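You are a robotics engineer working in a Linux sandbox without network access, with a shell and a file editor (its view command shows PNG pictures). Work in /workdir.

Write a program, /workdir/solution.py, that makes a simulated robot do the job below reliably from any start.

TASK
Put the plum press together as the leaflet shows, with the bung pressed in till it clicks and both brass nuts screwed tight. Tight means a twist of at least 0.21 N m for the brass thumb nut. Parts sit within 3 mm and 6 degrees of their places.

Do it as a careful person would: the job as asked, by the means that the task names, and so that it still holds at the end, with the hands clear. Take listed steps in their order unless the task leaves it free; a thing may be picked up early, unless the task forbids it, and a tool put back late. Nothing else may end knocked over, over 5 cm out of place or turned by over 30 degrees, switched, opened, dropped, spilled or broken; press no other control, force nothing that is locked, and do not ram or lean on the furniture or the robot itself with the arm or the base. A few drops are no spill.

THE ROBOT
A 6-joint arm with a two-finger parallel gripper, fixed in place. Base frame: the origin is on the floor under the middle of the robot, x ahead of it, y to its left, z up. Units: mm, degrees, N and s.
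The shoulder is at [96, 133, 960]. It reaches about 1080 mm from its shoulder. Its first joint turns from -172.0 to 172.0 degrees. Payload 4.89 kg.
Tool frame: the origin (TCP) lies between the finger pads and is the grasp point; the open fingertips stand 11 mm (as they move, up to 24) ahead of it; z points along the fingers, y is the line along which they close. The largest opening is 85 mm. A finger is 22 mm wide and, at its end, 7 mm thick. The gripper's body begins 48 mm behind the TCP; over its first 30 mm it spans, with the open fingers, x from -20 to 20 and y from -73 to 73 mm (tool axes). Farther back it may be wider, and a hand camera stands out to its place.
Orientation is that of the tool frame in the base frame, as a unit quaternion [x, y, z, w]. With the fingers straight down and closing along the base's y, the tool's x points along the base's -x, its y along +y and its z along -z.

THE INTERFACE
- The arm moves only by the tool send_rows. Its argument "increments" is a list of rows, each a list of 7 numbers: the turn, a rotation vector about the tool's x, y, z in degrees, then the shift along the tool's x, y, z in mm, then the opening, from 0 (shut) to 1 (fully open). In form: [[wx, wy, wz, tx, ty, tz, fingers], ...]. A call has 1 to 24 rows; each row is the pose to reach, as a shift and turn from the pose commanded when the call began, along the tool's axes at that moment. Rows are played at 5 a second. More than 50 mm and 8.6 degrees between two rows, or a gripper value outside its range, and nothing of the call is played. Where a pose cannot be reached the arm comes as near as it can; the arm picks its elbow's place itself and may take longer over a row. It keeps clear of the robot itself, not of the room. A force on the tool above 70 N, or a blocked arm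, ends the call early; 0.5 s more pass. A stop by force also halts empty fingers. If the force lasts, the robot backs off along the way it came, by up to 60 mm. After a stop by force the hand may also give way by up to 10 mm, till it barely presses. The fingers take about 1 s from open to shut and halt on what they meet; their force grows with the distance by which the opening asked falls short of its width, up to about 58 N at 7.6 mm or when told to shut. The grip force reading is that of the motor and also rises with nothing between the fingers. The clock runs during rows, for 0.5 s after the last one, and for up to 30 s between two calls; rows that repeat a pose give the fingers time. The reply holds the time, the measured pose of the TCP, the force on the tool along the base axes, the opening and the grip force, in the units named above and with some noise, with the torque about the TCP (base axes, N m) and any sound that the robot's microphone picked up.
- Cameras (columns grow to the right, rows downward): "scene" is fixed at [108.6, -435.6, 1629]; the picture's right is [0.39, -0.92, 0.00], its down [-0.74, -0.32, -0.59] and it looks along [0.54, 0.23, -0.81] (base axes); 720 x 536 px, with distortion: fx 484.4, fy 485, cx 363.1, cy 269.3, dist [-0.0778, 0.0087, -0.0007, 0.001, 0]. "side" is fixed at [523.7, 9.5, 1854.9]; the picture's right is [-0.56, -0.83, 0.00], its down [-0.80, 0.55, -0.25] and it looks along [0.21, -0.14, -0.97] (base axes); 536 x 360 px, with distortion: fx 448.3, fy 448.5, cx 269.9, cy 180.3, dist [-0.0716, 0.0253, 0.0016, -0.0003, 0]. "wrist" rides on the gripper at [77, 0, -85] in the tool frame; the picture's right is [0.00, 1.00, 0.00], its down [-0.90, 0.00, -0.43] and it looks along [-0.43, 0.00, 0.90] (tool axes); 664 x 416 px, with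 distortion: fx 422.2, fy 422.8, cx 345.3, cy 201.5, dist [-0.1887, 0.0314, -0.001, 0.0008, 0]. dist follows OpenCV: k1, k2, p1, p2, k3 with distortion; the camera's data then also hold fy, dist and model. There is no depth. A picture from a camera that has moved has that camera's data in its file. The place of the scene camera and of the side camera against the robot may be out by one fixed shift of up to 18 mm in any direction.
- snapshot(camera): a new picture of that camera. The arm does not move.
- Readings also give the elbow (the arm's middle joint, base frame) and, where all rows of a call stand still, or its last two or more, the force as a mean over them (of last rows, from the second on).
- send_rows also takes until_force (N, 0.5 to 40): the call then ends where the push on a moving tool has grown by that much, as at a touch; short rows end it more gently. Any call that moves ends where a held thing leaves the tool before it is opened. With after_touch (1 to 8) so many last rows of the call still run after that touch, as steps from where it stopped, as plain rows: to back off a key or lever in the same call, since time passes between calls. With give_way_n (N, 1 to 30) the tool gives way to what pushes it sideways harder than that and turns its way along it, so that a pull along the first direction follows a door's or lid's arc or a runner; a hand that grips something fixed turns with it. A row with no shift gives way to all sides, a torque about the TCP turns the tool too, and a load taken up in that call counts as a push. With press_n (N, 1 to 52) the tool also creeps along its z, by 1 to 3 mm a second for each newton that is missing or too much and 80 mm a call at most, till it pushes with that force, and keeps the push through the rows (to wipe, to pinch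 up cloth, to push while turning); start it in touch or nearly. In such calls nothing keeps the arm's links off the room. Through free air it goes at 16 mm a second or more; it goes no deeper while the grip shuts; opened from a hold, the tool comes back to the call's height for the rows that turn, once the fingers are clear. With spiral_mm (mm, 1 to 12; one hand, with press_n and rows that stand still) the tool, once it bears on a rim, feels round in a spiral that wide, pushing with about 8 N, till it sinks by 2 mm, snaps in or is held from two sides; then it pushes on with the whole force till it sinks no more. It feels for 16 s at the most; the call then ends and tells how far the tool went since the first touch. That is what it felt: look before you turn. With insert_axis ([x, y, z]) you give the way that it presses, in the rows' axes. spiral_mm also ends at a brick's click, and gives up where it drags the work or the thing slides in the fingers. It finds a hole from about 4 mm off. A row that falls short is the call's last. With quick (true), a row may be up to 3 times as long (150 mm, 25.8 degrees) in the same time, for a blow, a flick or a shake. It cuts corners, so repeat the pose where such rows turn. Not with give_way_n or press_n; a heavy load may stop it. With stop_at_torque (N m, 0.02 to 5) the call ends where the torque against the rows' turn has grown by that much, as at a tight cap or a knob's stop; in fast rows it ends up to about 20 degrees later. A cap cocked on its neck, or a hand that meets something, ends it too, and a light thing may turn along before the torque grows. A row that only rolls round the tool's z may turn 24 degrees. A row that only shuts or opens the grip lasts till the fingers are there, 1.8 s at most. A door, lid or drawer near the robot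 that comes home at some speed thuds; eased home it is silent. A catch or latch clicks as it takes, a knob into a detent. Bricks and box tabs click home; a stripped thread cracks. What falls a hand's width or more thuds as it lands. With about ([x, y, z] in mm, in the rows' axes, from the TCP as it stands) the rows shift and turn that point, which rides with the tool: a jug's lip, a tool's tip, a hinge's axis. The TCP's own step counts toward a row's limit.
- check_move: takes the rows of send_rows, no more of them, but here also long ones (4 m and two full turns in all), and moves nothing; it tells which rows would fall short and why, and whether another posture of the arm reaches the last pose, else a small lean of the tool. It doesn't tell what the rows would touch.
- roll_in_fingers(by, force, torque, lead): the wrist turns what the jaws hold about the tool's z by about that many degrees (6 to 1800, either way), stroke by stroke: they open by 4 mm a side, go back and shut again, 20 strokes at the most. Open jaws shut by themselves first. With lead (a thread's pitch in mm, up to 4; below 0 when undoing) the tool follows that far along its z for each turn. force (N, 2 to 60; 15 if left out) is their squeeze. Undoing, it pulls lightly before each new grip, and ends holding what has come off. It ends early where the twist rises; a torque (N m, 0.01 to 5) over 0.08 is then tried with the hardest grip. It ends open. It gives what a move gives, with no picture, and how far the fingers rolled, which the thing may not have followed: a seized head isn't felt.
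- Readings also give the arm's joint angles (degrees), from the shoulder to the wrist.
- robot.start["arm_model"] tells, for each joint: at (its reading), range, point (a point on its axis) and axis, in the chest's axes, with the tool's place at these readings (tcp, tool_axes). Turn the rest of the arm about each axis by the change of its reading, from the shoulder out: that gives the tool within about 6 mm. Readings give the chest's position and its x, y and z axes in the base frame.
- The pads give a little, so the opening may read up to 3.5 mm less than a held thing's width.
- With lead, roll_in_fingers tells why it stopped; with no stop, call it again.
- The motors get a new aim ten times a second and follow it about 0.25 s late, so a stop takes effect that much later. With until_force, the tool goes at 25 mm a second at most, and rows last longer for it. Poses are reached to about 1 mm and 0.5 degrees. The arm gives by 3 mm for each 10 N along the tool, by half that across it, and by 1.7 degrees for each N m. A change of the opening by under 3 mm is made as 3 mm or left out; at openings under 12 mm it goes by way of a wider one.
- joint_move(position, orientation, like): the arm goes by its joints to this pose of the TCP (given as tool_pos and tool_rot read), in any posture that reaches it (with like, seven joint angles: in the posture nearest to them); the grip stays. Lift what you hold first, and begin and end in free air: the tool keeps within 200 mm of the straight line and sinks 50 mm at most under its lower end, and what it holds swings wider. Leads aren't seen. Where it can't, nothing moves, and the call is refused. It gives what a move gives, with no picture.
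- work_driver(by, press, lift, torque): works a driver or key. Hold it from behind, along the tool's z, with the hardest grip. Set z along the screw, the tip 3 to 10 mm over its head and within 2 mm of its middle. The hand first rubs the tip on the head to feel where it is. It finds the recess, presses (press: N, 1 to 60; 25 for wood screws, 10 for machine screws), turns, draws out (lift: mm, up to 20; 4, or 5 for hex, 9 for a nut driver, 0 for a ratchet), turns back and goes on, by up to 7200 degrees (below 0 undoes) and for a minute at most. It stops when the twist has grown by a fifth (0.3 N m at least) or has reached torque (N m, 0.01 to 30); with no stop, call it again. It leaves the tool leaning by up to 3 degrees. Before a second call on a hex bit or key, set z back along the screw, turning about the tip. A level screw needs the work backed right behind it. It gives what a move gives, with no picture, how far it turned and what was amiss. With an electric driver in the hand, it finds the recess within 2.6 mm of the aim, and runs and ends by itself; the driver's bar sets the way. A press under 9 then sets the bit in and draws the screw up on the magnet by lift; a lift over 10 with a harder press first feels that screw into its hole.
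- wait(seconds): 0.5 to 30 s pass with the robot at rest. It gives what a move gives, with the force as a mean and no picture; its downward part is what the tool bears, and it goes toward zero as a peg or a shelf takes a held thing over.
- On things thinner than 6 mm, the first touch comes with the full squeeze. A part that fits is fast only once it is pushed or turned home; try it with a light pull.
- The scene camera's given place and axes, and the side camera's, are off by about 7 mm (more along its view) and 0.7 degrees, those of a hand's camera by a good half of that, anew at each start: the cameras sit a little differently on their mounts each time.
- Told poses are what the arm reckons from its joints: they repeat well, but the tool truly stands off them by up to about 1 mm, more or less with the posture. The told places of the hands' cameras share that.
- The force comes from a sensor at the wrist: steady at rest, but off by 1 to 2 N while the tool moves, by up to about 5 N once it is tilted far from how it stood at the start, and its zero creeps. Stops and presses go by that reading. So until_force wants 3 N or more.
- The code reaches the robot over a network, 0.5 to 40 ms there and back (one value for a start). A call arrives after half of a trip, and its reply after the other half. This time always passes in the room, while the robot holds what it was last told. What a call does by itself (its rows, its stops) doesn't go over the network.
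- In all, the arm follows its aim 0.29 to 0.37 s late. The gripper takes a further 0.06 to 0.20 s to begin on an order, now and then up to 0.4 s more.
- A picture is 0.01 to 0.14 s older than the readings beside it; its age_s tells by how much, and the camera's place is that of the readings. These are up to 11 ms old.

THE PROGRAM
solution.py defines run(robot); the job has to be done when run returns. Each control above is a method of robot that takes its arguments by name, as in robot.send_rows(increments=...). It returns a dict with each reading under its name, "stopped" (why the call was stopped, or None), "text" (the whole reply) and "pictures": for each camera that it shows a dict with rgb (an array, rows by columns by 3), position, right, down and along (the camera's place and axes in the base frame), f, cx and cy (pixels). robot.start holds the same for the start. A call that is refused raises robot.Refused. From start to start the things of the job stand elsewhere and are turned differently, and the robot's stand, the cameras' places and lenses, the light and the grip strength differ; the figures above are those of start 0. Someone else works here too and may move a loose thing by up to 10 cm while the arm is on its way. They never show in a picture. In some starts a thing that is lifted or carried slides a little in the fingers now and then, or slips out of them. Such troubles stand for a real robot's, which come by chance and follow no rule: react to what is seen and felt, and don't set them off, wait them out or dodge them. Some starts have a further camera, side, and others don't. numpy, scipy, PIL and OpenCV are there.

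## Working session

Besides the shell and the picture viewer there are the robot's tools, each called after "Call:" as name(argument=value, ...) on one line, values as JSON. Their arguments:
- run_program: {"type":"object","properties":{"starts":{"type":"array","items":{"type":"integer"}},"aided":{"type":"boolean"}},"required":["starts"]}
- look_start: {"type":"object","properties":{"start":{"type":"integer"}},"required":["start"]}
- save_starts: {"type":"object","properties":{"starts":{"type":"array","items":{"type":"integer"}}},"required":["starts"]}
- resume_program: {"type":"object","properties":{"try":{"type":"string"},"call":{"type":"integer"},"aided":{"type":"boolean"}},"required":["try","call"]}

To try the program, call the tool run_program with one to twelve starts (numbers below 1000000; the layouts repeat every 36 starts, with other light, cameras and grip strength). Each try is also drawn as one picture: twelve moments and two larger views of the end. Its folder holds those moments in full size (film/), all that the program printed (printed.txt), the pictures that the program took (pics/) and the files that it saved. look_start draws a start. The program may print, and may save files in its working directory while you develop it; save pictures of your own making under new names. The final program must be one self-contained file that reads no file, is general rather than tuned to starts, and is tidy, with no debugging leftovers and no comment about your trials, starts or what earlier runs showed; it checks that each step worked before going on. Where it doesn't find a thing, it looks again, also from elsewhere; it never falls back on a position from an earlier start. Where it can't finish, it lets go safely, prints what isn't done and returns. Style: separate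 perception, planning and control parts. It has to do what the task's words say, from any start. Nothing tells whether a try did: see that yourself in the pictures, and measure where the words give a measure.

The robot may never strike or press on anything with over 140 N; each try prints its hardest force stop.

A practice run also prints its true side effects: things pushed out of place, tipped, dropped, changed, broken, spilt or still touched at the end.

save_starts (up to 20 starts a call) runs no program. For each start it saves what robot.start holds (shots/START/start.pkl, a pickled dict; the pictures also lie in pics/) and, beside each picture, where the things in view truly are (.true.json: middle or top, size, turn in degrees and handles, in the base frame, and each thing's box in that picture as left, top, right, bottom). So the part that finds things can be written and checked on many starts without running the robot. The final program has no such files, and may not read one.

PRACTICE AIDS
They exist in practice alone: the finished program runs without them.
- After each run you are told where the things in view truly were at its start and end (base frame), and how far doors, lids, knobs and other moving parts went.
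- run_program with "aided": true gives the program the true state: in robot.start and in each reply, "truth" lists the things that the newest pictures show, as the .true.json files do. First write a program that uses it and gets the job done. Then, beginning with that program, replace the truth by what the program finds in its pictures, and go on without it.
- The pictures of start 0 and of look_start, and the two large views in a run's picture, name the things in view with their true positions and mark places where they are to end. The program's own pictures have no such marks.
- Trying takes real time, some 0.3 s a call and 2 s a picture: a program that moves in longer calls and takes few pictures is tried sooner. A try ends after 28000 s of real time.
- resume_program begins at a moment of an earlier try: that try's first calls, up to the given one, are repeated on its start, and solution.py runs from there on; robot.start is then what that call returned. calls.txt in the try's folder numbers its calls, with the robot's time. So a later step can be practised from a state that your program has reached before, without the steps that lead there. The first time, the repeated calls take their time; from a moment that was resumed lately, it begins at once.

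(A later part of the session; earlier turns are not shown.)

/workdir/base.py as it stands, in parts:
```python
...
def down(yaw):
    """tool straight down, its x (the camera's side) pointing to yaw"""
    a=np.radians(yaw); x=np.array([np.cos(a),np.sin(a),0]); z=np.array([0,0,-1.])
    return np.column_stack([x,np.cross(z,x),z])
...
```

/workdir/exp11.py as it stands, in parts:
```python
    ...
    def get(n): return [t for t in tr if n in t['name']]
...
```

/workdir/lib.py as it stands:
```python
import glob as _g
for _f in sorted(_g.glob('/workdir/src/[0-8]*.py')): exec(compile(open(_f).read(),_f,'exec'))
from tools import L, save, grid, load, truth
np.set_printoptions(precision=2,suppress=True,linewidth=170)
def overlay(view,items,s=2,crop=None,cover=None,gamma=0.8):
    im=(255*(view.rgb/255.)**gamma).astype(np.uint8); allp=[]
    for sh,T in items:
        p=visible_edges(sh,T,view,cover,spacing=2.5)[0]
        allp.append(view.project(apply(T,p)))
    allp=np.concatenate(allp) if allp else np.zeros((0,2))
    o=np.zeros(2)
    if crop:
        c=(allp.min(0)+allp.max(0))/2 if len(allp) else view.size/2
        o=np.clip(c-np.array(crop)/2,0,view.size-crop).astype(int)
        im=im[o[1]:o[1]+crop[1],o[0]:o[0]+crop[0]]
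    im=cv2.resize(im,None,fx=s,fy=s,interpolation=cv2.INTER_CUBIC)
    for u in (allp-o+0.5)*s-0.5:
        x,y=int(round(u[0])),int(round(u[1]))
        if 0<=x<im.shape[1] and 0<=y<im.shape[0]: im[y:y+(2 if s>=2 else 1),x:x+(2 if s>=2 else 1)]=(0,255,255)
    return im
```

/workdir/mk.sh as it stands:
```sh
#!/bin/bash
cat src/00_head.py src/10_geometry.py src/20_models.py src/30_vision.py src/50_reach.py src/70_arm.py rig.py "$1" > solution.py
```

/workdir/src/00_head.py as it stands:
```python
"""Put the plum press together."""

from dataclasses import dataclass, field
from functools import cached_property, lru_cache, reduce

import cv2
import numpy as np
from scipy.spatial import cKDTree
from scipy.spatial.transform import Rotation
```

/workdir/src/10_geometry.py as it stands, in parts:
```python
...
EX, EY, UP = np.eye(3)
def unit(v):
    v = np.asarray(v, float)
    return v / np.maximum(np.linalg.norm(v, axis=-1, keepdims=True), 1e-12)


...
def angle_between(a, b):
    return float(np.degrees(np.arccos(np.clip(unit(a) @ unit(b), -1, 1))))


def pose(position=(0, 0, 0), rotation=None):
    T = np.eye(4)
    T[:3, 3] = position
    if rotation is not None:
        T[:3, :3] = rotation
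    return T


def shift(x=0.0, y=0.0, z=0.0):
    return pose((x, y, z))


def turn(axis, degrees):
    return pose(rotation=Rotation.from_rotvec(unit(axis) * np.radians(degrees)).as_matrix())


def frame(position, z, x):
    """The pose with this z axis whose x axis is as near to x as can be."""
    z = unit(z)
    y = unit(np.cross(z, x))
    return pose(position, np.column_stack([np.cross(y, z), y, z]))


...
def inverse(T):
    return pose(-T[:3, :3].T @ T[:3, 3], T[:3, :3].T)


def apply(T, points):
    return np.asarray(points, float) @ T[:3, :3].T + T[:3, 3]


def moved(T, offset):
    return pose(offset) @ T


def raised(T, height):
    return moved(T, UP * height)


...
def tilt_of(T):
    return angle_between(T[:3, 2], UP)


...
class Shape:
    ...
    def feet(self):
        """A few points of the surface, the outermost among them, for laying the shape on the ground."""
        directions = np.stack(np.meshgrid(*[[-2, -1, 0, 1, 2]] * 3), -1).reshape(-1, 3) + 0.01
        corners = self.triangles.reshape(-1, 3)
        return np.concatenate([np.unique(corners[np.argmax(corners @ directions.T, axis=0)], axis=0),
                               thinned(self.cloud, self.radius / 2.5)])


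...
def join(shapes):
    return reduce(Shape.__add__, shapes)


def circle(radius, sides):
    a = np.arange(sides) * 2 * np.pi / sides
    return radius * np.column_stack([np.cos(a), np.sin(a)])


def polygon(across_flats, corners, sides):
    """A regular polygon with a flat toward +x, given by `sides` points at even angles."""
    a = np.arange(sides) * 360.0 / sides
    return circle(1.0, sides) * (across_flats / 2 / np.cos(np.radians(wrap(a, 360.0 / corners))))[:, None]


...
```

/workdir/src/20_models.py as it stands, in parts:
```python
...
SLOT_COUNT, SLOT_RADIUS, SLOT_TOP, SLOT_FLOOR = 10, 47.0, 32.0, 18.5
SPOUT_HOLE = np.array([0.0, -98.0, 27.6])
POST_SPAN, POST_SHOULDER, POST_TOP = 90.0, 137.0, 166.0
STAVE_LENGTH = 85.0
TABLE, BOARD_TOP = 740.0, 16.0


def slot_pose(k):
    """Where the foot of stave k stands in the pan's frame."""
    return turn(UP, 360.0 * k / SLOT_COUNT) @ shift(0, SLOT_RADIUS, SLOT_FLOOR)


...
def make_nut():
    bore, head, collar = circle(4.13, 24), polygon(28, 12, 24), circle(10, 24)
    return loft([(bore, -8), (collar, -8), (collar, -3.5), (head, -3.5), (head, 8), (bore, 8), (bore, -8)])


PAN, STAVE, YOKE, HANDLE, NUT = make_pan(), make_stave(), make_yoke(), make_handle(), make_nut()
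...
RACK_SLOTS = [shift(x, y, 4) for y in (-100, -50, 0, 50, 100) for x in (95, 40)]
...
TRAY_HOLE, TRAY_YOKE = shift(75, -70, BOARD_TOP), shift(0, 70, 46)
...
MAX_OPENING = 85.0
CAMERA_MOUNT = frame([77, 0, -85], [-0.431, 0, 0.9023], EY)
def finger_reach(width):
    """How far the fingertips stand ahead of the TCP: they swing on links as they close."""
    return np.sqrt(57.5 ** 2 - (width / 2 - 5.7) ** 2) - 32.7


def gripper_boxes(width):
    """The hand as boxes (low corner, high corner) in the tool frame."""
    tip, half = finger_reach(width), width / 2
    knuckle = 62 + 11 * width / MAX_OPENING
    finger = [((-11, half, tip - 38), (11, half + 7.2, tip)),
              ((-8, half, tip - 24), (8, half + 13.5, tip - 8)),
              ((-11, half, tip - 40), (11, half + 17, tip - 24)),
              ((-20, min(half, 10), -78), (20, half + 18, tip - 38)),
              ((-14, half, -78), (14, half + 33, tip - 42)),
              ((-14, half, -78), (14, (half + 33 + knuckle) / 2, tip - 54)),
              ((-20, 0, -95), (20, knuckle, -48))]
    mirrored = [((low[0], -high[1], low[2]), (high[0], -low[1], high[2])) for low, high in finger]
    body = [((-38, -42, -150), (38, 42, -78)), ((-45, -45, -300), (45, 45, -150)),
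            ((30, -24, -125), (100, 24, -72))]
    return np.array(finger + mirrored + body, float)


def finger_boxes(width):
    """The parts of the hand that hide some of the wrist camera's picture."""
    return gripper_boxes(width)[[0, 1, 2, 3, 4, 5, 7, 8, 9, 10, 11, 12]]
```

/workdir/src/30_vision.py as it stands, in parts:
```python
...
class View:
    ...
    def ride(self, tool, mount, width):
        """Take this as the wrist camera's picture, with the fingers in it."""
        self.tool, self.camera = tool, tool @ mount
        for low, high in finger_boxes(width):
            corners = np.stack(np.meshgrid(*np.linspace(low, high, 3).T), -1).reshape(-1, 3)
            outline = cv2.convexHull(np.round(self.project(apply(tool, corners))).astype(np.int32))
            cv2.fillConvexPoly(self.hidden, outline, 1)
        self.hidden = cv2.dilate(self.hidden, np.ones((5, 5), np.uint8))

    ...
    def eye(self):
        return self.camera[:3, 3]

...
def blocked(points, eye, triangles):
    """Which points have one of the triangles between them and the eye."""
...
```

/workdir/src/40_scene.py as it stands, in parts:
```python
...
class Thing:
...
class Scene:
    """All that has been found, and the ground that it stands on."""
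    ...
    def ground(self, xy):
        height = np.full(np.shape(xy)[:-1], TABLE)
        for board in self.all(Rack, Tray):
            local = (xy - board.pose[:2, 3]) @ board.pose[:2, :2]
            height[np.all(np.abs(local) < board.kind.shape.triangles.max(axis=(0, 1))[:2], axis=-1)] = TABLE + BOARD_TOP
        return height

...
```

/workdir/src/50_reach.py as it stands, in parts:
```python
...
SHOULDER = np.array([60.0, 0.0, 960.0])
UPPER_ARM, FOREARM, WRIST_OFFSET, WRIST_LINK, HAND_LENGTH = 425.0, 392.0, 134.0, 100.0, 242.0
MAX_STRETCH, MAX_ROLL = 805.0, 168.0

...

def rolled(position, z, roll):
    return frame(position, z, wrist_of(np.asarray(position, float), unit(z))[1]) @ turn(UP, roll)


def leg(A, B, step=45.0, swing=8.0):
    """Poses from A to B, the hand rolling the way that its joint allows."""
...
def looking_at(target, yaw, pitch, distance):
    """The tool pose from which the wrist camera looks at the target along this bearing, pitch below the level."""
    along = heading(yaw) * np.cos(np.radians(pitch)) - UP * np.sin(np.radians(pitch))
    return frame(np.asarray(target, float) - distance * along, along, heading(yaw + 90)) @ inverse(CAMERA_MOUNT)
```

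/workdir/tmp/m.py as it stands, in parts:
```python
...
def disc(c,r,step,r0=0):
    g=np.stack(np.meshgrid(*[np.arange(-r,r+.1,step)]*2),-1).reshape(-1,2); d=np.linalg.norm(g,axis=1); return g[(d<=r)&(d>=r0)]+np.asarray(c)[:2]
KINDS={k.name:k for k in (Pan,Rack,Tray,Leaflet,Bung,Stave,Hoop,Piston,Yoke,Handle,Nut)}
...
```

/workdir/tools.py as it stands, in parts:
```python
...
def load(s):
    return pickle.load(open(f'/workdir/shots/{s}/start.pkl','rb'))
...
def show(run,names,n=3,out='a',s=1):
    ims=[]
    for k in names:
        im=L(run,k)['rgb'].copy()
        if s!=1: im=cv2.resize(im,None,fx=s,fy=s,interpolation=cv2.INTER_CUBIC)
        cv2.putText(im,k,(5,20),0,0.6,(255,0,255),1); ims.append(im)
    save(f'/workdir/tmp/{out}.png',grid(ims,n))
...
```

View /workdir/tmp/a.png

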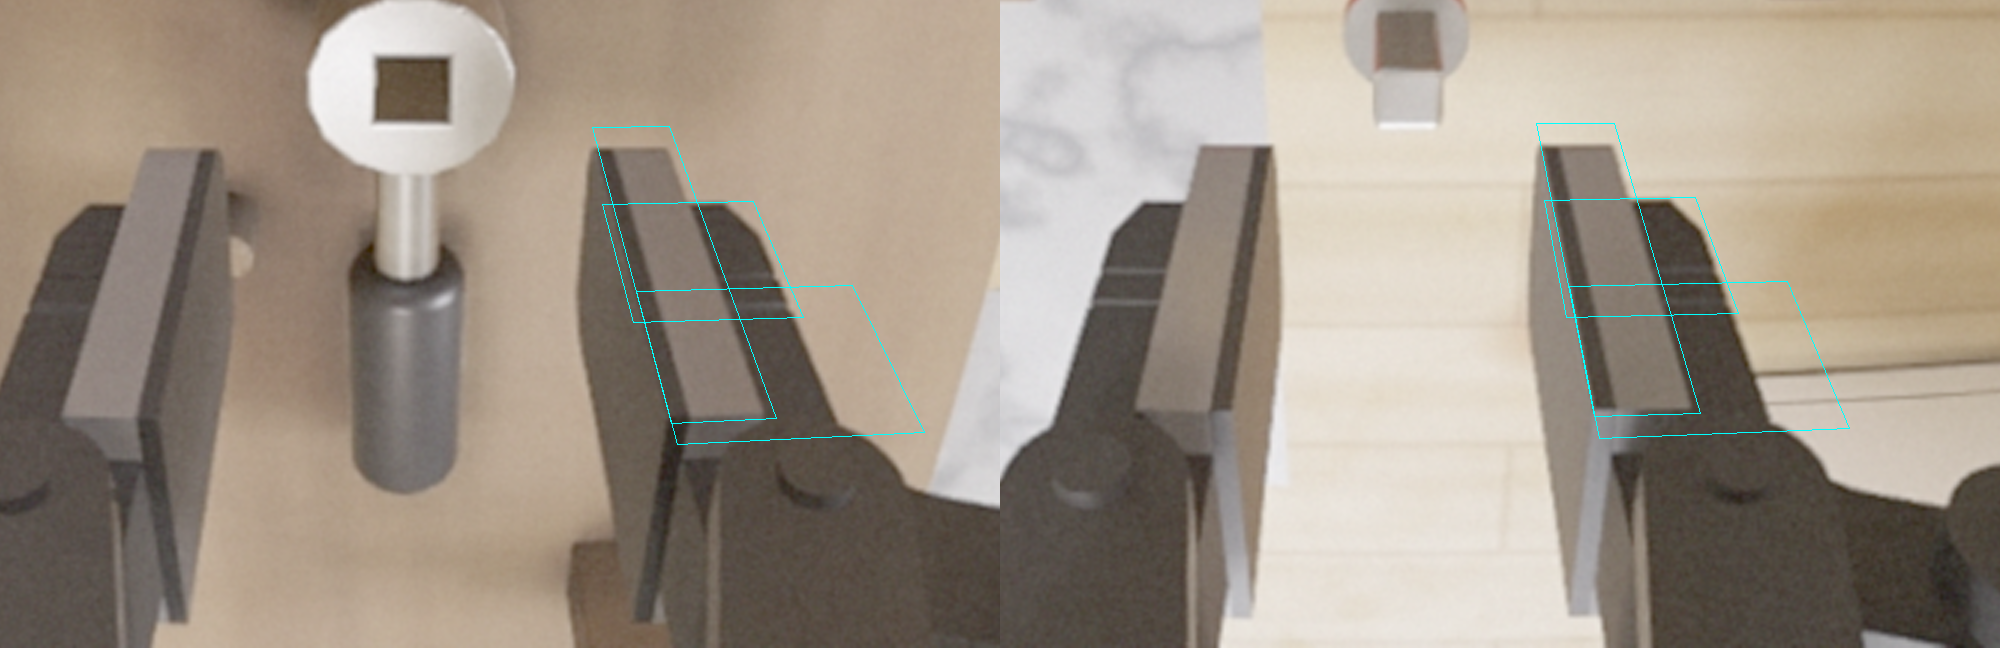

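```bash
cd /workdir; python - <<'E'
p='src/20_models.py'; s=open(p).read()
s=s.replace("circle(4.13, 24), polygon(28, 12, 24), circle(10, 24)","circle(4.0, 24), polygon(27.6, 12, 24), circle(9, 24)").replace("(collar, -3.5), (head, -3.5)","(collar, -3), (head, -3)")
s=s.replace("((-8, half, tip - 24), (8, half + 13.5, tip - 8))","((-8, half, tip - 30), (8, half + 13.5, tip - 8))").replace("((-11, half, tip - 40), (11, half + 17, tip - 24))","((-11, half, tip - 40), (11, half + 17, tip - 30))")
s=s.replace('''def gripper_boxes(width):
    """The hand as boxes (low corner, high corner) in the tool frame."""''','''def gripper_boxes(width):
    """The hand as boxes (low corner, high corner) in the tool frame: six for the fingertips, six for their links."""''')
s=s.replace('''    mirrored = [((low[0], -high[1], low[2]), (high[0], -low[1], high[2])) for low, high in finger]
''','''    both = [part for low, high in finger
            for part in ((low, high), ((low[0], -high[1], low[2]), (high[0], -low[1], high[2])))]
''').replace("np.array(finger + mirrored + body, float)","np.array(both + body, float)")
s=s[:s.index("def finger_boxes")]+'''def box_corners(boxes):
    return boxes[:, np.indices((2, 2, 2)).reshape(3, 8).T, np.arange(3)]
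'''
open(p,'w').write(s)
p='src/30_vision.py'; s=open(p).read()
s=s.replace("in finger_boxes(width):","in gripper_boxes(width)[:12]:")
open(p,'w').write(s)

p='src/50_reach.py'; s=open(p).read()
a=s.index("MAX_STRETCH"); b=s.index("def rolled")
s=s[:a]+'''MAX_STRETCH, MAX_ROLL = 813.0, 168.0


def dot(a, b):
    return np.sum(a * b, axis=-1)


def wrist_of(position, z):
    """The wrist's middle, the direction of its link, and the normal of the arm's plane."""
    wrist = position - HAND_LENGTH * z
    out = (wrist - SHOULDER) * [1, 1, 0]
    aside = np.minimum(1.0, WRIST_OFFSET / np.linalg.norm(out, axis=-1, keepdims=True))
    left = np.sqrt(1 - aside ** 2) * np.cross(UP, unit(out)) + aside * unit(out)
    return wrist, unit(np.cross(left, z)), left


def posture(T):
    """How far upper arm and forearm stretch for these tool poses, and how far the hand is rolled."""
    x, y, z, position = np.moveaxis(T[..., :3, :], -1, 0)
    wrist, link, left = wrist_of(position, z)
    stretch = np.linalg.norm(wrist + WRIST_LINK * link - WRIST_OFFSET * left - SHOULDER, axis=-1)
    return stretch, np.degrees(np.arctan2(-dot(link, y), dot(link, x)))


def reachable(T):
    stretch, roll = posture(T)
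    return (stretch > 260) & (stretch < MAX_STRETCH) & (np.abs(roll) < MAX_ROLL)


def effort(T):
    """A cost for leaning, stretching and rolling the hand; infinite out of reach."""
    stretch, roll = posture(T)
    lean = np.degrees(np.arccos(np.clip(-T[..., 2, 2], -1, 1)))
    cost = (lean / 32) ** 2 + (np.maximum(stretch - 780, 0) / 22) ** 2 + (roll / 200) ** 2
    return np.where((stretch > 260) & (stretch < MAX_STRETCH) & (np.abs(roll) < MAX_ROLL - 6) & (lean < 68), cost, np.inf)


def within_reach(T):
    """The pose, drawn in toward the shoulder as far as it takes to reach it."""
    inward = unit((SHOULDER - T[:3, 3]) * [1, 1, 0])
    return next((P for P in (moved(T, inward * d) for d in range(0, 300, 10)) if posture(P)[0] < MAX_STRETCH - 5), T)


'''+s[b:]
open(p,'w').write(s)
E
cat > src/55_room.py <<'E'
# ======================================================================
# Planning: keeping clear of things
# ======================================================================

LINK_RADIUS = 52.0
ROUTE_CLEARANCE = 20.0


def box_distance(points, boxes):
    """The least distance of the points from the boxes, up to 30."""
    points = points[np.all((points > boxes[:, 0].min(axis=0) - 30) & (points < boxes[:, 1].max(axis=0) + 30), axis=1)]
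    outside = np.maximum(np.maximum(boxes[:, 0] - points[:, None], points[:, None] - boxes[:, 1]), 0)
    return float(np.sqrt(np.min(dot(outside, outside), initial=900)))


def wrist_links(T):
    """The middles of balls that cover the arm's last links."""
    wrist, link, left = wrist_of(T[:3, 3], T[:3, 2])
    return np.array([wrist + WRIST_LINK * along * link - WRIST_OFFSET * across * left
                     for along, across in ((0, 0), (0.5, 0), (1, 0), (1, 0.5), (1, 1))])


class Room:
    """The table with some things on it, as obstacles."""

    def __init__(self, things):
        self.things = list(things)
        self.coarse = self.tree([apply(thing.pose, thing.kind.shape.sketch) for thing in self.things])

    @staticmethod
    def tree(clouds):
        points = np.concatenate([[[0, 0, TABLE + 2]], *clouds])
        return cKDTree(points[points[:, 2] > TABLE + 1], balanced_tree=False)

    @cached_property
    def fine(self):
        return self.tree([apply(thing.pose, thing.kind.shape.cloud) for thing in self.things if thing.kind is not Leaflet])

    def clearance(self, T, width, load=None):
        """How far the hand, the wrist and the load (points in the tool frame) keep from everything."""
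        boxes, links = gripper_boxes(width), wrist_links(T)
        least = min(box_distance(apply(inverse(T), self.coarse.data), boxes) - 2,
                    apply(T, box_corners(boxes))[..., 2].min() - TABLE,
                    min(self.coarse.query(links)[0].min(), links[:, 2].min() - TABLE) - LINK_RADIUS)
        if load is not None:
            points = apply(T, load)
            least = min(least, self.coarse.query(points, distance_upper_bound=30)[0].min() - 2, points[:, 2].min() - TABLE)
        return least

    def leeway(self, T, width):
        """The same for the hand at work: exact for the fingertips, with a margin for the rest."""
        boxes, links = gripper_boxes(width), wrist_links(T)
        heights = apply(T, box_corners(boxes))[..., 2] - TABLE
        near = self.fine.data[self.fine.query_ball_point(apply(T, [0, 0, 5]), width / 2 + 36)]
        return min(box_distance(apply(inverse(T), near), boxes[:6]), heights[:6].min(), heights[6:].min() - 3,
                   box_distance(apply(inverse(T), self.coarse.data), boxes[6:]) - 3,
                   min(self.coarse.query(links)[0].min(), links[:, 2].min() - TABLE) - LINK_RADIUS - 3)

    def is_free(self, A, B, width, load, need):
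        poses = leg(A, B, 18.0)
        return reachable(np.array(poses)).all() and all(self.clearance(T, width, load) > need for T in poses)

    def route(self, A, B, width, load=None):
        """Waypoints from A to B: straight, or up, across and down. None if there is no way."""
        if self.is_free(A, B, width, load, ROUTE_CLEARANCE):
            return [B]
        out_of_a, into_b = (min(self.clearance(T, width, load) - 3, 6) for T in (A, B))
        for height in np.arange(max(A[2, 3], B[2, 3]), TABLE + 450, 25):
            over_a, over_b = (within_reach(raised(T, height - T[2, 3])) for T in (A, B))
            if (self.is_free(over_a, over_b, width, load, ROUTE_CLEARANCE)
                    and self.is_free(A, over_a, width, load, out_of_a) and self.is_free(over_b, B, width, load, into_b)):
                return [over_a, over_b, B]
        return None

    def rise_over(self, points):
        """How far these points must rise to be above all that stands round them."""
        tops = self.coarse.data[cKDTree(points[:, :2]).query(self.coarse.data[:, :2], distance_upper_bound=25)[0] < 25, 2]
        return float(np.max(tops, initial=TABLE) - points[:, 2].min())


def viewpoints(scene, marks, distance, count, start, but=None, seen_from=()):
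    """Tool poses from which the wrist camera sees the marks well, from different sides, none far from the last."""
    target, room = marks.mean(axis=0), Room(scene.things)
    cover = scene.cover(target, 20, but)
    poses = np.array([looking_at(target, yaw, pitch, distance) for yaw in range(0, 360, 20) for pitch in (86, 72, 58, 44, 32)])
    poses = np.array([T for T in poses[np.isfinite(effort(poses))] if room.clearance(T, MAX_OPENING) > ROUTE_CLEARANCE + 5])
    if not len(poses):
        return []
    eyes = apply_each(poses, CAMERA_MOUNT[:3, 3])
    hidden = [np.mean(blocked(marks, eye, cover.triangles)) if cover else 0.0 for eye in eyes]
    costs, sights = 0.6 * effort(poses) + 4 * np.array(hidden), unit(eyes - target)
    chosen, earlier = [], [unit(eye - target) for eye in seen_from]
    for _ in range(count):
        sameness = sum(3 * np.exp((sights @ sight - 1) / 0.13) for sight in earlier)
        travel = np.abs(posture(poses)[1] - posture((chosen or [start])[-1])[1]) / 200
        best = int(np.argmin(costs + sameness + travel))
        chosen.append(poses[best])
        earlier.append(sights[best])
    return chosen
E
python - <<'E'
p='/workdir/src/10_geometry.py'; s=open(p).read()
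s=s.replace('''def moved(T, offset):''','''def apply_each(poses, point):
    return poses[..., :3, :3] @ point + poses[..., :3, 3]


def moved(T, offset):''')
open(p,'w').write(s)
E
cat > src/60_grasps.py <<'E'
# ======================================================================
# Planning: how to take a part, and where to set it down to take it anew
# ======================================================================

HOVER = 40.0
REGRASP_COST = 2.5


@dataclass
class Grasps:
    """Tool poses in a part's frame, with the widths held and a cost for weakness."""
    tools: np.ndarray
    widths: np.ndarray
    costs: np.ndarray

    def __add__(self, other):
        return Grasps(*(np.concatenate([getattr(self, name), getattr(other, name)]) for name in vars(self)))

    def at(self, poses):
        return Grasps(np.concatenate([T @ self.tools for T in poses]),
                      np.tile(self.widths, len(poses)), np.tile(self.costs, len(poses)))


def pinches(centre, half_x, half_z, width, cost=0.0, angles=range(0, 360, 12)):
    """Grasps that close along y on a flat or a line of the part, coming from all round. Angle 0 is from above."""
    spread = np.linspace(-1, 1, 7)
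    patch = np.array([(u * half_x, 0, v * half_z) for u in spread for v in spread])
    tools, holds = [], []
    for angle in angles:
        hand = turn(EY, angle + 180)
        x, _, z = apply(inverse(hand), patch).T
        for aside, beyond in product((0, -6, 6), (4.5, 2, 0, -2, -4.5, -7, -10)):
            hold = np.mean(np.clip(np.minimum(12 - np.abs(x - aside), z.max() + beyond - z) / 4, 0, 1))
            tool = pose(centre) @ hand @ shift(aside, 0, z.max() + beyond - finger_reach(width))
            tools += [tool, tool @ turn(UP, 180)]
            holds += [hold - 0.01 * abs(aside)] * 2
    holds = np.array(holds) / max(holds)
    firm = holds > 0.25
    return Grasps(np.array(tools)[firm], np.full(firm.sum(), width), cost + 4 * (1 - holds[firm]) ** 2)


def spins(step, span=360):
    return [turn(UP, angle) for angle in range(0, span, step)]


STAVE_FLIP = shift(z=STAVE_LENGTH) @ turn(EX, 180)


@lru_cache(maxsize=None)
def grasps_of(kind):
    downward = range(-108, 109, 12)
    if kind is Stave:
        faces = pinches((0, 0, 76), 10, 7, 8.1, angles=range(-96, 97, 6))
        edges = pinches((0, 0, 76), 3, 7, 22.0, 1.0, downward).at([turn(UP, 90)])
        return (faces + edges).at([np.eye(4), STAVE_FLIP])
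    if kind is Bung:
        ends = pinches((0, 4.9, 0), 3, 3, 29.8, 1.0, range(0, 360, 30)).at([turn(EX, 90)])
        return pinches((0, 0, 12.5), 0, 6, 15.8, angles=range(-140, 141, 10)).at(spins(30, 180)) + ends
    if kind is Hoop:
        return pinches((0, 50.4, 12), 8, 4, 17.2, angles=range(-48, 49, 6)).at(spins(15))
    if kind is Piston:
        return pinches((0, 0, 70), 0, 9, 22.0, angles=downward).at(spins(15, 180))
    if kind is Yoke:
        tip = pinches((0, 0, 71.5), 3, 4.5, 7.8, angles=downward)
        return tip.at([turn(UP, 90)]) + tip + pinches((0, 0, 18), 0, 4, 22.8, 2.0, downward).at([turn(UP, 90)])
    if kind is Handle:
        hub = pinches((0, 0, 2), 0, 4.5, 23.9, angles=range(-48, 49, 12))
        crown = pinches((0, 0, 6.3), 0, 1.5, 23.9, 3.0, [0]).at([turn(UP, 90)])
        grip = pinches((48, 0, 0), 12, 0, 15.2, 1.5, range(-36, 37, 12)).at(spins(180))
        faces = pinches((0, 0, 7), 4, 3, 15.6, 1.5, range(-36, 37, 12))
        return (hub + crown + grip).at([np.eye(4), turn(EX, 180)]) + (faces + grip).at([turn(EX, 90), turn(EX, -90)])
    return pinches((0, 0, 2.5), 2.5, 4.5, 27.6, angles=range(0, 360, 15)).at(spins(30, 180))


def seats_of(kind):
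    """For each place of the kind in the pan's frame: the poses in which a part may be let go there."""
    if kind is Stave:
        return [[slot_pose(k) @ S @ F for S in spins(180) for F in (np.eye(4), STAVE_FLIP)] for k in range(SLOT_COUNT)]
    if kind is Bung:
        return [[pose(SPOUT_HOLE) @ shift(z=BUNG_PROUD) @ S for S in spins(15)]]
    if kind is Hoop:
        return [[shift(z=SLOT_FLOOR + STAVE_LENGTH - 14) @ S for S in spins(6)]]
    if kind is Piston:
        return [[shift(z=SLOT_FLOOR) @ S for S in spins(15)]]
    if kind is Yoke:
        return [[shift(z=POST_SHOULDER) @ S for S in spins(180)]]
    if kind is Handle:
        return [[shift(z=POST_SHOULDER + 69.8) @ S @ F for S in spins(180) for F in (np.eye(4), turn(EX, 180))]]
    return [[shift(side * POST_SPAN, 0, NUT_HOME + NUT_PROUD) @ S for S in spins(15)] for side in (-1, 1)]


def free_spots(scene, room, radius, count=3):
    """Points on the boards with the most room round them, in easy reach."""
    spots = [apply(board.pose, (x, y, BOARD_TOP)) for board in scene.all(Rack, Tray)
             for x, y in product(*(np.arange(min(radius, 45) + 12 - half, half - min(radius, 45) - 11, 10)
                                   for half in board.kind.shape.triangles.max(axis=(0, 1))[:2]))]
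    holes = [(rack.pose @ T)[:3, 3] for rack in scene.all(Rack) for T in RACK_SLOTS]
    holes += [(tray.pose @ TRAY_HOLE)[:3, 3] for tray in scene.all(Tray)]
    if not spots:
        return []
    spots = np.array(spots)
    standing = room.coarse.data[room.coarse.data[:, 2] > TABLE + BOARD_TOP + 2]
    free = cKDTree(np.concatenate([standing, holes] if radius < 30 else [standing])[:, :2]).query(spots[:, :2])[0] - radius
    merit = np.where(free > 6, np.minimum(free, 40), -np.inf) - 0.3 * np.maximum(np.linalg.norm(spots - SHOULDER, axis=1) - 830, 0)
    chosen = []
    while len(chosen) < count and np.isfinite(merit.max()):
        chosen.append(spots[np.argmax(merit)])
        merit[np.linalg.norm(spots - chosen[-1], axis=1) < 70] = -np.inf
    return chosen


def standing_on(shape, spot, R):
    """The pose in which the shape, turned by R, stands with its middle over the spot."""
    T = moved(R, spot - apply(R, shape.middle))
    return raised(T, spot[2] - apply(T, shape.feet)[:, 2].min())


def rests_of(kind, scene, room):
    """Places for setting a part down: pairs of the pose in which it is let go and the one that it then takes."""
    if kind is Stave:
        slots = [rack.pose @ T for rack in scene.all(Rack) for T in RACK_SLOTS]
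        empty = [T for T in slots if room.coarse.query(apply(T, STAVE.middle))[0] > 12]
        return [(T @ S @ F,) * 2 for T in empty for S in spins(180) for F in (np.eye(4), STAVE_FLIP)]
    if kind is Yoke:
        return [(tray.pose @ TRAY_YOKE @ S,) * 2 for tray in scene.all(Tray) for S in spins(180)]
    level = (np.eye(4),) * 2
    ways = {Bung: [(turn(EY, 94.5),) * 2], Nut: [level, (turn(EY, 90),) * 2],
            Handle: [level] + [(turn(EX, roll + lean), turn(EX, roll)) for roll in (0, 180) for lean in (-42, 42)]}
    return [tuple(standing_on(kind.shape, spot, S @ R) for R in way)
            for spot in free_spots(scene, room, np.linalg.norm(kind.shape.feet[:, :2], axis=1).max())
            for S in spins(30) for way in ways.get(kind, [level])]


@dataclass
class Access:
    """How the open hand comes to a grasp or leaves it: its opening, and the direction away."""
    cost: float
    opening: float = 0.0
    away: np.ndarray = None


def access(room, part, T, width):
    """The best way of the hand to the tool pose T round a part (its points in the tool frame)."""
    lift = (0, 10, 22, HOVER)
    if not all(room.leeway(raised(T, height), width) > 0.6 for height in lift):
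        return Access(np.inf)
    best = Access(np.inf)
    for play, away in product((5.0, 2.5), (-T[:3, 2], UP)):
        opening, least = width + 2 * play, 4.0
        for distance in lift:
            own = box_distance(part - distance * away @ T[:3, :3], gripper_boxes(opening))
            least = min(least, room.leeway(moved(T, distance * away), opening), own + 2.5 if own > 0.4 else 0)
            if least < 0.6:
                break
        cost = 1.5 * (1 - least / 4) ** 2 + (0.5 if play < 5 else 0)
        if least >= 0.6 and cost < best.cost and reachable(moved(T, HOVER * away)):
            best = Access(cost, opening, away)
        if best.cost < 0.5:
            break
    return best


@dataclass
class Move:
    """Take a part by this grasp, and bring it to the target: one of the seats, or a rest on the way there."""
    grasp: np.ndarray
    width: float
    taking: Access
    target: np.ndarray
    leaving: Access
    outcome: np.ndarray
    seat: int = None


def rough_costs(scene, stations, grasps):
    """For each grasp and each pose of the part, the cost of the hand's pose there, with no regard to obstacles."""
    tools = np.array(stations)[None] @ grasps.tools[:, None]
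    half = grasps.widths[:, None] / 2 + 9.7
    lowest = (tools[..., 2, 3] + tools[..., 2, 2] * finger_reach(grasps.widths)[:, None]
              - 11 * np.abs(tools[..., 2, 0]) - half * np.abs(tools[..., 2, 1]))
    floors = [scene.ground(disc(T[:3, 3], 30, 30)).min() for T in stations]
    possible = (lowest > np.array(floors) + 0.5) & (tools[..., 2, 2] < -0.3)
    costs = np.full(possible.shape, np.inf)
    costs[possible] = np.maximum(effort(tools[possible]), effort(raised(tools[possible], HOVER)))
    return costs


def cheapest_chain(costs, weakness, rest_count):
    """The (grasp, station) pairs of the cheapest way from station 0 to a seat, by two rests at most.

    The stations are the part's pose, the rests as let go, the rests as they then lie, and the seats.
    """
    taking, (letting_go, lying, seating) = costs[:, 0], np.split(costs[:, 1:], [rest_count, 2 * rest_count], axis=1)
    to_seat = seating.min(axis=1)
    ahead, levels = to_seat, []
    for _ in range(2 if rest_count else 0):
        from_rest = lying + (weakness + ahead)[:, None]
        by_rest = letting_go + from_rest.min(axis=0) + REGRASP_COST
        levels.append((by_rest, from_rest))
        ahead = np.minimum(to_seat, by_rest.min(axis=1))
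    grasp = int(np.argmin(taking + weakness + ahead))
    if not np.isfinite(taking[grasp] + ahead[grasp]):
        return None
    chain = [(grasp, 0)]
    for by_rest, from_rest in reversed(levels):
        rest = int(np.argmin(by_rest[grasp]))
        if to_seat[grasp] <= by_rest[grasp, rest]:
            break
        chain += [(grasp, 1 + rest), (int(np.argmin(from_rest[:, rest])), 1 + rest_count + rest)]
        grasp = chain[-1][0]
    return chain + [(grasp, 1 + 2 * rest_count + int(np.argmin(seating[grasp])))]


def plan_move(scene, thing, seats, shunned=(), held=None):
    """The first move of the best way to bring the thing to one of the seats, or None.

    shunned are tool poses that have failed. held is the grasp and the width of a part that is in the hand already.
    """
    kind, room = thing.kind, Room(other for other in scene.things if other is not thing)
    rests = rests_of(kind, scene, room)
    stations = [thing.pose] + [rest[0] for rest in rests] + [rest[1] for rest in rests] + list(seats)
    grasps = grasps_of(kind)
    if held:
        grasps = grasps + Grasps(held[0][None], np.array([held[1]]), np.zeros(1))
    costs = rough_costs(scene, stations, grasps)
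    for T in shunned:
        tools = thing.pose @ grasps.tools
        unlike = np.linalg.norm(tools[:, :3, 3] - T[:3, 3], axis=1) / 8 + np.abs(tools - T)[:, :3, :3].max(axis=(1, 2)) / 0.4
        costs[:, 0] += 2 * np.exp(-unlike)
    checked = {}
    if held:
        costs[:-1, 0], costs[-1, 0] = np.inf, 0
        checked[len(costs) - 1, 0] = Access(0.0)
    while chain := cheapest_chain(costs, grasps.costs, len(rests)):
        for grasp, station in chain:
            if (grasp, station) not in checked:
                part = apply(inverse(grasps.tools[grasp]), kind.shape.cloud)
                checked[grasp, station] = access(room, part, stations[station] @ grasps.tools[grasp], grasps.widths[grasp])
                costs[grasp, station] += checked[grasp, station].cost
                break
        else:
            grasp, station = chain[1]
            final = len(chain) == 2
            return Move(grasps.tools[grasp], grasps.widths[grasp], checked[chain[0]], stations[station], checked[chain[1]],
                        stations[station if final else station + len(rests)], station - 1 - 2 * len(rests) if final else None)
    return None
E
python - <<'E'
p='/workdir/src/00_head.py'; s=open(p).read()
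s=s.replace("import dataclass, field\n","import dataclass\n").replace("reduce\n","reduce\nfrom itertools import product\n")
open(p,'w').write(s)
p='/workdir/src/20_models.py'; s=open(p).read()
s=s.replace("STAVE_LENGTH = 85.0\n","STAVE_LENGTH = 85.0\nBUNG_TOP, BUNG_PROUD = 19.8, 8.5\nNUT_HOME, NUT_PROUD, NUT_PITCH = POST_SHOULDER + 21.5, 8.2, 1.25\n")
open(p,'w').write(s)
E
cat > tmp/plan.py <<'E'
exec(open('/workdir/tmp/m.py').read())
def lean(T): return round(angle_between(T[:3,2],-UP))
def simulate(sc,verbose=True):
    pan=sc.all(Pan)[0]; out=[]
    for kind in (Bung,Stave,Hoop,Piston,Yoke,Nut,Handle):
        places=seats_of(kind)
        for t in sorted(sc.all(kind),key=lambda t:-np.linalg.norm(t.middle-SHOULDER)):
            if not kind.period and tilt_of(t.pose)>3: t.pose=frame(t.pose[:3,3],t.pose[:3,2],-UP if tilt_of(t.pose)<177 else EX)
            for k in range(4):
                t0=time.time(); m=plan_move(sc,t,[pan.pose@T for p in places for T in p]); dt=time.time()-t0
                if m is None: out.append(f'{kind.name} NO PLAN tilt {tilt_of(t.pose):.0f} {dt:.1f}s'); break
                A,B=t.pose@m.grasp,m.target@m.grasp
                room=Room(o for o in sc.things if o is not t); load=apply(inverse(m.grasp),kind.shape.sketch)
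                t0=time.time(); r=room.route(raised(A,HOVER),within_reach(raised(B,max(HOVER,room.rise_over(apply(m.target,kind.shape.sketch))+15))),m.width,load); dr=time.time()-t0
                g=grasps_of(kind); gc=g.costs[np.argmin(np.abs(g.tools-m.grasp).sum((1,2)))]
                txt=f'{kind.name}{"" if m.seat is not None else ">rest"} t{tilt_of(t.pose):.0f} w{m.width:.0f} g{gc:.1f} lean {lean(A)}/{lean(B)} acc {m.taking.cost:.1f}/{m.leaving.cost:.1f} st {posture(A)[0]:.0f}/{posture(B)[0]:.0f} {dt:.1f}s'+('' if r else ' NO ROUTE')
                if verbose or not r or max(lean(A),lean(B))>26 or m.taking.cost+m.leaving.cost>1 or gc>0.8 or dt>5 or m.seat is None: out.append(txt)
                t.pose=m.outcome
                if m.seat is not None: places.pop(m.seat//len(places[0])); break
    return out
if __name__=='__main__':
  print({k.name:len(grasps_of(k).costs) for k in (Bung,Stave,Hoop,Piston,Yoke,Nut,Handle)})
  for s in map(int,sys.argv[1:]):
    sc=Scene(); sc.things=[Thing(KINDS[n],T) for n,T in pickle.load(open(f'tmp/all{s}.pkl','rb'))]
    print(s); print('\n'.join('   '+x for x in simulate(sc)))
E
export OMP_NUM_THREADS=1 OPENBLAS_NUM_THREADS=1; timeout 500 python tmp/plan.py 11
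```

```text
{'bung': 4272, 'stave': 3768, 'hoop': 12768, 'piston': 6168, 'yoke': 1368, 'nut': 3768, 'handle': 2112}
11
   bung t54 w16 g0.1 lean 24/30 acc 0.0/0.0 st 407/532 0.9s
   stave t0 w8 g0.1 lean 12/12 acc 0.0/0.0 st 767/518 0.1s
   stave t0 w8 g0.1 lean 0/0 acc 0.0/0.0 st 766/586 0.2s
   stave t0 w8 g0.1 lean 0/0 acc 0.0/0.0 st 768/614 0.1s
   stave t0 w8 g0.1 lean 0/0 acc 0.0/0.0 st 732/598 0.1s
   stave t0 w8 g0.1 lean 0/0 acc 0.0/0.0 st 729/549 0.1s
   stave t0 w8 g0.1 lean 0/0 acc 0.0/0.0 st 699/633 0.2s
   stave t0 w8 g0.1 lean 6/6 acc 0.0/0.0 st 711/581 0.2s
   stave t0 w8 g0.1 lean 6/6 acc 0.0/0.0 st 645/604 0.2s
   stave t0 w8 g0.1 lean 6/6 acc 0.0/0.0 st 676/540 0.3s
   stave t0 w8 g0.1 lean 6/6 acc 0.0/0.0 st 644/641 0.2s
   hoop t14 w17 g0.1 lean 30/42 acc 0.1/0.0 st 788/432 4.0s
   piston t0 w22 g0.0 lean 12/12 acc 0.0/0.0 st 750/539 1.1s
   yoke t0 w8 g0.0 lean 0/0 acc 0.0/0.0 st 554/626 0.1s
   nut t3 w28 g0.1 lean 3/0 acc 0.1/0.0 st 375/684 0.9s
   nut t38 w28 g0.1 lean 8/30 acc 0.0/0.0 st 302/671 0.3s
   handle NO PLAN tilt 93 1.8s
```

```bash
cd /workdir; cat > tmp/a.py <<'E'
exec(open('/workdir/tmp/m.py').read())
sc=Scene(); sc.things=[Thing(KINDS[n],T) for n,T in pickle.load(open(f'tmp/all11.pkl','rb'))]
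t=sc.all(Handle)[0]; sc.things=sc.things[:4]+[t]
room=Room(sc.things[:4]); g=grasps_of(Handle); rests=rests_of(Handle,sc,room); print(len(rests))
print(inverse(sc.all(Tray)[0].pose)@t.pose)
c=rough_costs(sc,[t.pose]+[r[0] for r in rests],g)
ok=np.flatnonzero(np.isfinite(c[:,0])); print(len(ok))
for n in ok:
    a=access(room,apply(inverse(g.tools[n]),HANDLE.cloud),t.pose@g.tools[n],g.widths[n])
    if np.isfinite(a.cost):
        k=int(np.argmin(c[n,1:])); b=access(room,apply(inverse(g.tools[n]),HANDLE.cloud),rests[k][0]@g.tools[n],g.widths[n])
        print(n,g.widths[n],round(g.costs[n],1),round(a.cost,1),c[n,1+k],b.cost,room.leeway(rests[k][0]@g.tools[n],g.widths[n]))
E
python tmp/a.py | head -30
```

```text
180
[[  1.    -0.01  -0.04 -73.19]
 [ -0.04  -0.05  -1.   122.57]
 [  0.01   1.    -0.05  11.17]
 [  0.     0.     0.     1.  ]]
344
2030 15.2 2.0 1.1 inf inf -43.16705882023848
2031 15.2 2.0 1.1 inf inf -43.16705882023848
2032 15.2 3.3 1.1 inf inf -43.16705882023848
2033 15.2 3.3 1.1 inf inf -43.16705882023848
2046 15.2 1.9 0.9 inf inf -43.16705882023848
2048 15.2 2.3 0.7 inf inf -43.16705882023848
2060 15.2 2.4 1.5 inf inf -131.19999999670904
2062 15.2 3.5 1.0 inf inf -131.19999999670904
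```

```bash
cd /workdir; python - <<'E'
p='src/60_grasps.py'; s=open(p).read()
s=s.replace("grip = pinches((48, 0, 0), 12, 0, 15.2, 1.5, range(-36, 37, 12)).at(spins(180))","grip = pinches((48, 0, 0), 12, 0, 15.2, 1.5, (-20, 0, 20)).at(spins(180))")
s=s.replace('''        return (hub + crown + grip).at([np.eye(4), turn(EX, 180)]) + (faces + grip).at([turn(EX, 90), turn(EX, -90)])''','''        return ((hub + crown).at([np.eye(4), turn(EX, 180)]) + faces.at([turn(EX, 90), turn(EX, -90)])
                + grip.at([turn(EX, roll) for roll in range(0, 360, 15)]))''')
s=s.replace('''            Handle: [level] + [(turn(EX, roll + lean), turn(EX, roll)) for roll in (0, 180) for lean in (-42, 42)]}''','''            Handle: [(turn(EX, roll),) * 2 for roll in range(0, 360, 90)]
            + [(turn(EX, roll + lean), turn(EX, roll)) for roll in (0, 180) for lean in (-44, 44)]}''')
s=s.replace("def free_spots(scene, room, radius, count=3):","def free_spots(scene, room, radius, count=2):")
open(p,'w').write(s)
E
export OMP_NUM_THREADS=1 OPENBLAS_NUM_THREADS=1; sed -i 's/simulate(sc)))/simulate(sc,False)))/' tmp/plan.py; (timeout 500 python tmp/plan.py 11 1 8 > tmp/o1.txt & timeout 500 python tmp/plan.py 10 19 28 > tmp/o2.txt; wait); cat tmp/o1.txt tmp/o2.txt
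```

```text
{'bung': 4272, 'stave': 3768, 'hoop': 12768, 'piston': 6168, 'yoke': 1368, 'nut': 3768, 'handle': 3520}
11
   bung t54 w16 g0.1 lean 24/30 acc 0.0/0.0 st 407/532 1.0s
   hoop t14 w17 g0.1 lean 30/42 acc 0.1/0.0 st 788/432 3.6s
   nut t38 w28 g0.1 lean 8/30 acc 0.0/0.0 st 302/671 0.2s
   handle>rest t93 w15 g2.6 lean 27/16 acc 0.9/0.0 st 725/744 7.5s
1
   bung>rest t90 w30 g1.1 lean 0/4 acc 0.3/0.1 st 569/494 5.9s
   bung t94 w16 g0.3 lean 44/50 acc 0.8/0.0 st 638/529 0.8s
   stave t0 w22 g1.0 lean 24/24 acc 0.0/0.0 st 772/626 0.2s
   stave t0 w22 g1.1 lean 12/12 acc 0.0/0.0 st 776/642 0.1s
   piston t26 w22 g1.8 lean 13/36 acc 0.0/0.4 st 776/605 29.6s
   nut t50 w28 g0.1 lean 20/30 acc 0.3/0.0 st 514/452 0.5s
8
   bung t78 w16 g0.7 lean 38/40 acc 0.1/0.0 st 592/289 0.3s
   piston t22 w22 g0.2 lean 12/24 acc 0.0/0.1 st 792/453 8.2s
   nut>rest t91 w28 g0.1 lean 1/0 acc 0.2/0.0 st 276/688 0.6s
   nut t90 w28 g0.1 lean 45/45 acc 0.0/0.0 st 546/726 0.3s
{'bung': 4272, 'stave': 3768, 'hoop': 12768, 'piston': 6168, 'yoke': 1368, 'nut': 3768, 'handle': 3520}
10
   bung>rest t94 w30 g1.1 lean 4/4 acc 0.4/0.0 st 425/503 5.3s
   bung t94 w16 g0.7 lean 54/40 acc 0.4/0.0 st 596/401 0.5s
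   nut t6 w28 g1.1 lean 6/0 acc 0.4/0.0 st 465/687 0.3s
   handle t2 w15 g2.6 lean 13/15 acc 0.6/0.0 st 717/681 2.8s
19
   bung NO PLAN tilt 75 0.5s
   nut t64 w28 g0.1 lean 34/30 acc 0.0/0.0 st 589/346 0.2s
   handle t4 w15 g2.6 lean 11/15 acc 1.5/0.0 st 605/642 2.0s
28
   bung NO PLAN tilt 6 10.7s
```

```bash
cd /workdir; cut -c1-330 runs/009_start0/printed.txt | head -24; echo; cut -c1-300 runs/010_start0/printed.txt; python - <<'E'
from tools import *
show(9,['a5','a6','a7'],3)
E
```

```text
down t 8.0 p [330.6, -405.8, 765.3] aimd [-0.09  0.25  0.16] F [0.1, 0.1, 0.1] Q [-0.01, -0.02, 0.01] w 40.1 0.0 []
grip t 9.1 p [330.6, -405.7, 765.3] aimd [-0.09  0.15  0.16] F [0.3, 0.1, 0.5] Q [-0.01, 0.01, 0.0] w 30.0 11.9 ['mean force: [0.03, 0.02, 0.6]']
rest t 10.1 p [330.6, -405.7, 765.3] aimd [-0.09  0.15  0.16] F [-0.3, 0.4, 0.9] Q [-0.03, -0.07, 0.01] w 30.0 12.1 ['mean force: [0.03, 0.07, 0.7]']
lift t 11.0 p [330.6, -405.3, 805.5] aimd [-0.1  -0.09  0.03] F [-0.2, 0.0, -0.6] Q [-0.01, -0.05, 0.0] w 30.0 12.3 []
inhand [-0.95  0.67  0.18  0.51  0.82 -0.  ] 0.5257259557351232
(452.03507188030477, 161.8985572785073)
True
set t 16.3 p [427.8, -427.5, 781.3] aimd [-0.22 -0.65  0.01] F [0.1, -0.1, 0.7] Q [-0.04, -0.04, 0.0] w 30.0 11.2 ["stopped in row 6: the force on the tool changed by as much as was asked; the commanded pose now lies on the row's line, as far along as the tool got"]
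set [-0.06  0.56 -0.35  0.24  0.71  0.  ] 0.4200564115268993
tilted (521.1136395884231, 40.71078931499285) (np.float64(1.1596141738784416), np.float64(17.157504625582078))
down t 23.6 p [411.9, -443.4, 780.8] aimd [-0.1   0.03  0.3 ] F [-2.2, -0.5, 1.8] Q [-0.14, -0.09, -0.12] w 28.1 0.0 []
grip t 25.1 p [411.9, -443.4, 780.8] aimd [-0.1   0.03  0.3 ] F [-1.6, -0.7, 2.0] Q [-0.11, -0.05, -0.07] w 14.9 57.7 ['mean force: [-2.17, -0.53, 2.18]']
inhand [-0.64 -0.43 -0.52  0.95  0.99 -0.01] 0.36939799359860886
(339.5435933230622, 14.576264847371355) (np.float64(1.3287168931980435), np.float64(28.809302144702542))
inhand [-2.35 -0.17 -1.28 -0.39 -3.58 -0.01] 0.3411618384077786
touch t 35.0 p [618.9, -120.4, 803.0] aimd [-0.14 -0.02 -0.  ] F [0.0, -1.2, 1.7] Q [-0.12, -0.12, 0.05] w 15.6 57.8 ["stopped in row 5: the force on the tool changed by as much as was asked; the commanded pose now lies on the row's line, as far along as the tool got"]
[ -0.07   0.19   9.22   0.33   0.05 -89.8 ]
stands [-0.03  0.04  6.37 -0.34  0.9  -0.01] 0.22897439848362428
over t 39.8 p [631.8, -131.3, 825.5] aimd [ 0.36 -0.39  0.38] F [-0.1, 0.4, 0.2] Q [-0.05, -0.01, 0.0] w 0.0 41.8 []
press 5 t 42.0 p [632.2, -131.6, 820.9] aimd [-0.04 -0.09  0.  ] F [-0.4, -0.5, 1.8] Q [0.11, -0.08, 0.0] w 0.0 47.9 ["stopped in row 8: the force on the tool changed by as much as was asked; the commanded pose now lies on the row's line, as far along as the tool got"]
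  top at 8.98321924470065
   rest t 43.0 p [632.3, -131.6, 820.9] aimd [-0.14 -0.09  0.  ] F [-0.3, -0.2, 1.9] Q [0.06, -0.06, 0.0] w 0.0 47.7 ['mean force: [-0.04, -0.38, 1.73]']
press 10 t 45.1 p [632.5, -131.8, 820.1] aimd [-0.34  0.11 -0.  ] F [-0.1, -0.1, 3.1] Q [0.03, 0.02, -0.01] w 0.0 47.7 ["stopped in row 8: the force on the tool changed by as much as was asked; the commanded pose now lies on the row's line, as far along as the tool got"]
  top at 8.183219244700695

touch t 61.0 p [632.1, -131.3, 821.1] aimd [-0.09 -0.29  0.  ] F [-0.4, 0.1, 1.5] Q [-0.03, -0.07, -0.02] w 0.0 47.3 ["stopped in row 19: the force on the tool changed by as much as was asked; the commanded pose now lies on the row's line, as far along as the tool got"]
  top at 9.183219244700695
press 8 t 62.6 p [632.3, -131.7, 820.3] aimd [0. 0. 0.] F [-1.1, 0.5, 7.2] Q [0.04, 0.0, -0.02] w 0.0 47.4 ['mean force: [-0.94, 0.45, 6.11]']
  top at 8.383219244700626
press 14 t 64.3 p [632.8, -131.9, 819.1] aimd [0. 0. 0.] F [-2.6, 0.9, 13.9] Q [0.04, 0.04, -0.01] w 0.0 47.7 ['mean force: [-2.02, 1.08, 12.1]']
  top at 7.183219244700695
press 20 t 66.0 p [632.7, -131.8, 817.5] aimd [0. 0. 0.] F [-2.7, 1.8, 18.6] Q [0.07, 0.12, -0.01] w 0.0 47.9 ['mean force: [-2.55, 1.78, 17.29]']
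  top at 5.583219244700672
press 26 t 67.7 p [632.8, -131.4, 816.6] aimd [0. 0. 0.] F [-4.1, 1.4, 25.2] Q [0.08, 0.15, 0.0] w 0.0 47.7 ['mean force: [-3.65, 1.72, 24.23]']
  top at 4.683219244700695
press 32 t 69.4 p [633.0, -131.7, 816.3] aimd [0. 0. 0.] F [-4.4, 1.8, 32.0] Q [0.17, 0.18, 0.0] w 0.0 47.1 ['mean force: [-4.29, 1.97, 30.63]']
  top at 4.383219244700626
press 40 t 71.0 p [632.7, -131.5, 812.0] aimd [0. 0. 0.] F [-1.2, 0.1, 2.0] Q [-0.05, -0.04, 0.0] w 0.0 48.0 ['mean force: [-5.33, 2.91, 36.92]', 'heard: snap', 'stops so far: 1, the hardest at 71 N', 'stopped in row 5: the force on the tool passed its limit at 71 N (the readings are from after the 
  top at 0.08321924470067188
press 50 t 72.7 p [633.1, -131.5, 811.8] aimd [0. 0. 0.] F [-11.1, 5.2, 50.4] Q [0.18, 0.32, -0.02] w 0.0 47.8 ['mean force: [-8.07, 3.79, 35.58]', 'stops so far: 1, the hardest at 71 N']
  top at -0.1167807552993736
MOVE FAILED t 73.8 p [632.1, -131.7, 851.3] aimd [ 0. -0.  0.] F [-0.2, -0.1, -0.4] Q [0.02, -0.03, -0.02] w 0.0 41.5 ['stops so far: 1, the hardest at 71 N']
[(496.1459725771753, 13.843396315233036)]
up t 73.8 p [632.1, -131.7, 851.3] aimd [ 0. -0.  0.] F [-0.2, -0.1, -0.4] Q [0.02, -0.03, -0.02] w 0.0 41.5 ['stops so far: 1, the hardest at 71 N']
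touch t 77.5 p [632.1, -131.7, 811.9] aimd [ 0.07 -0.02  0.  ] F [-0.5, 0.2, 1.0] Q [-0.02, -0.04, -0.03] w 0.0 47.7 ['stops so far: 1, the hardest at 71 N', "stopped in row 15: the force on the tool changed by as much as was asked; the commanded pose now lies on the row's line, as far along as the 
  top at -0.016780755299350858
stands [-0.14  0.08  0.08 -1.82  0.08 -0.  ] 0.46631430358004483
stands [-0.25  0.11  0.68 -0.23 -0.42  0.  ] 0.463714951318649
stands [-0.05 -0.08  0.44 -0.37 -0.49 -0.  ] 0.42653958968693295
```

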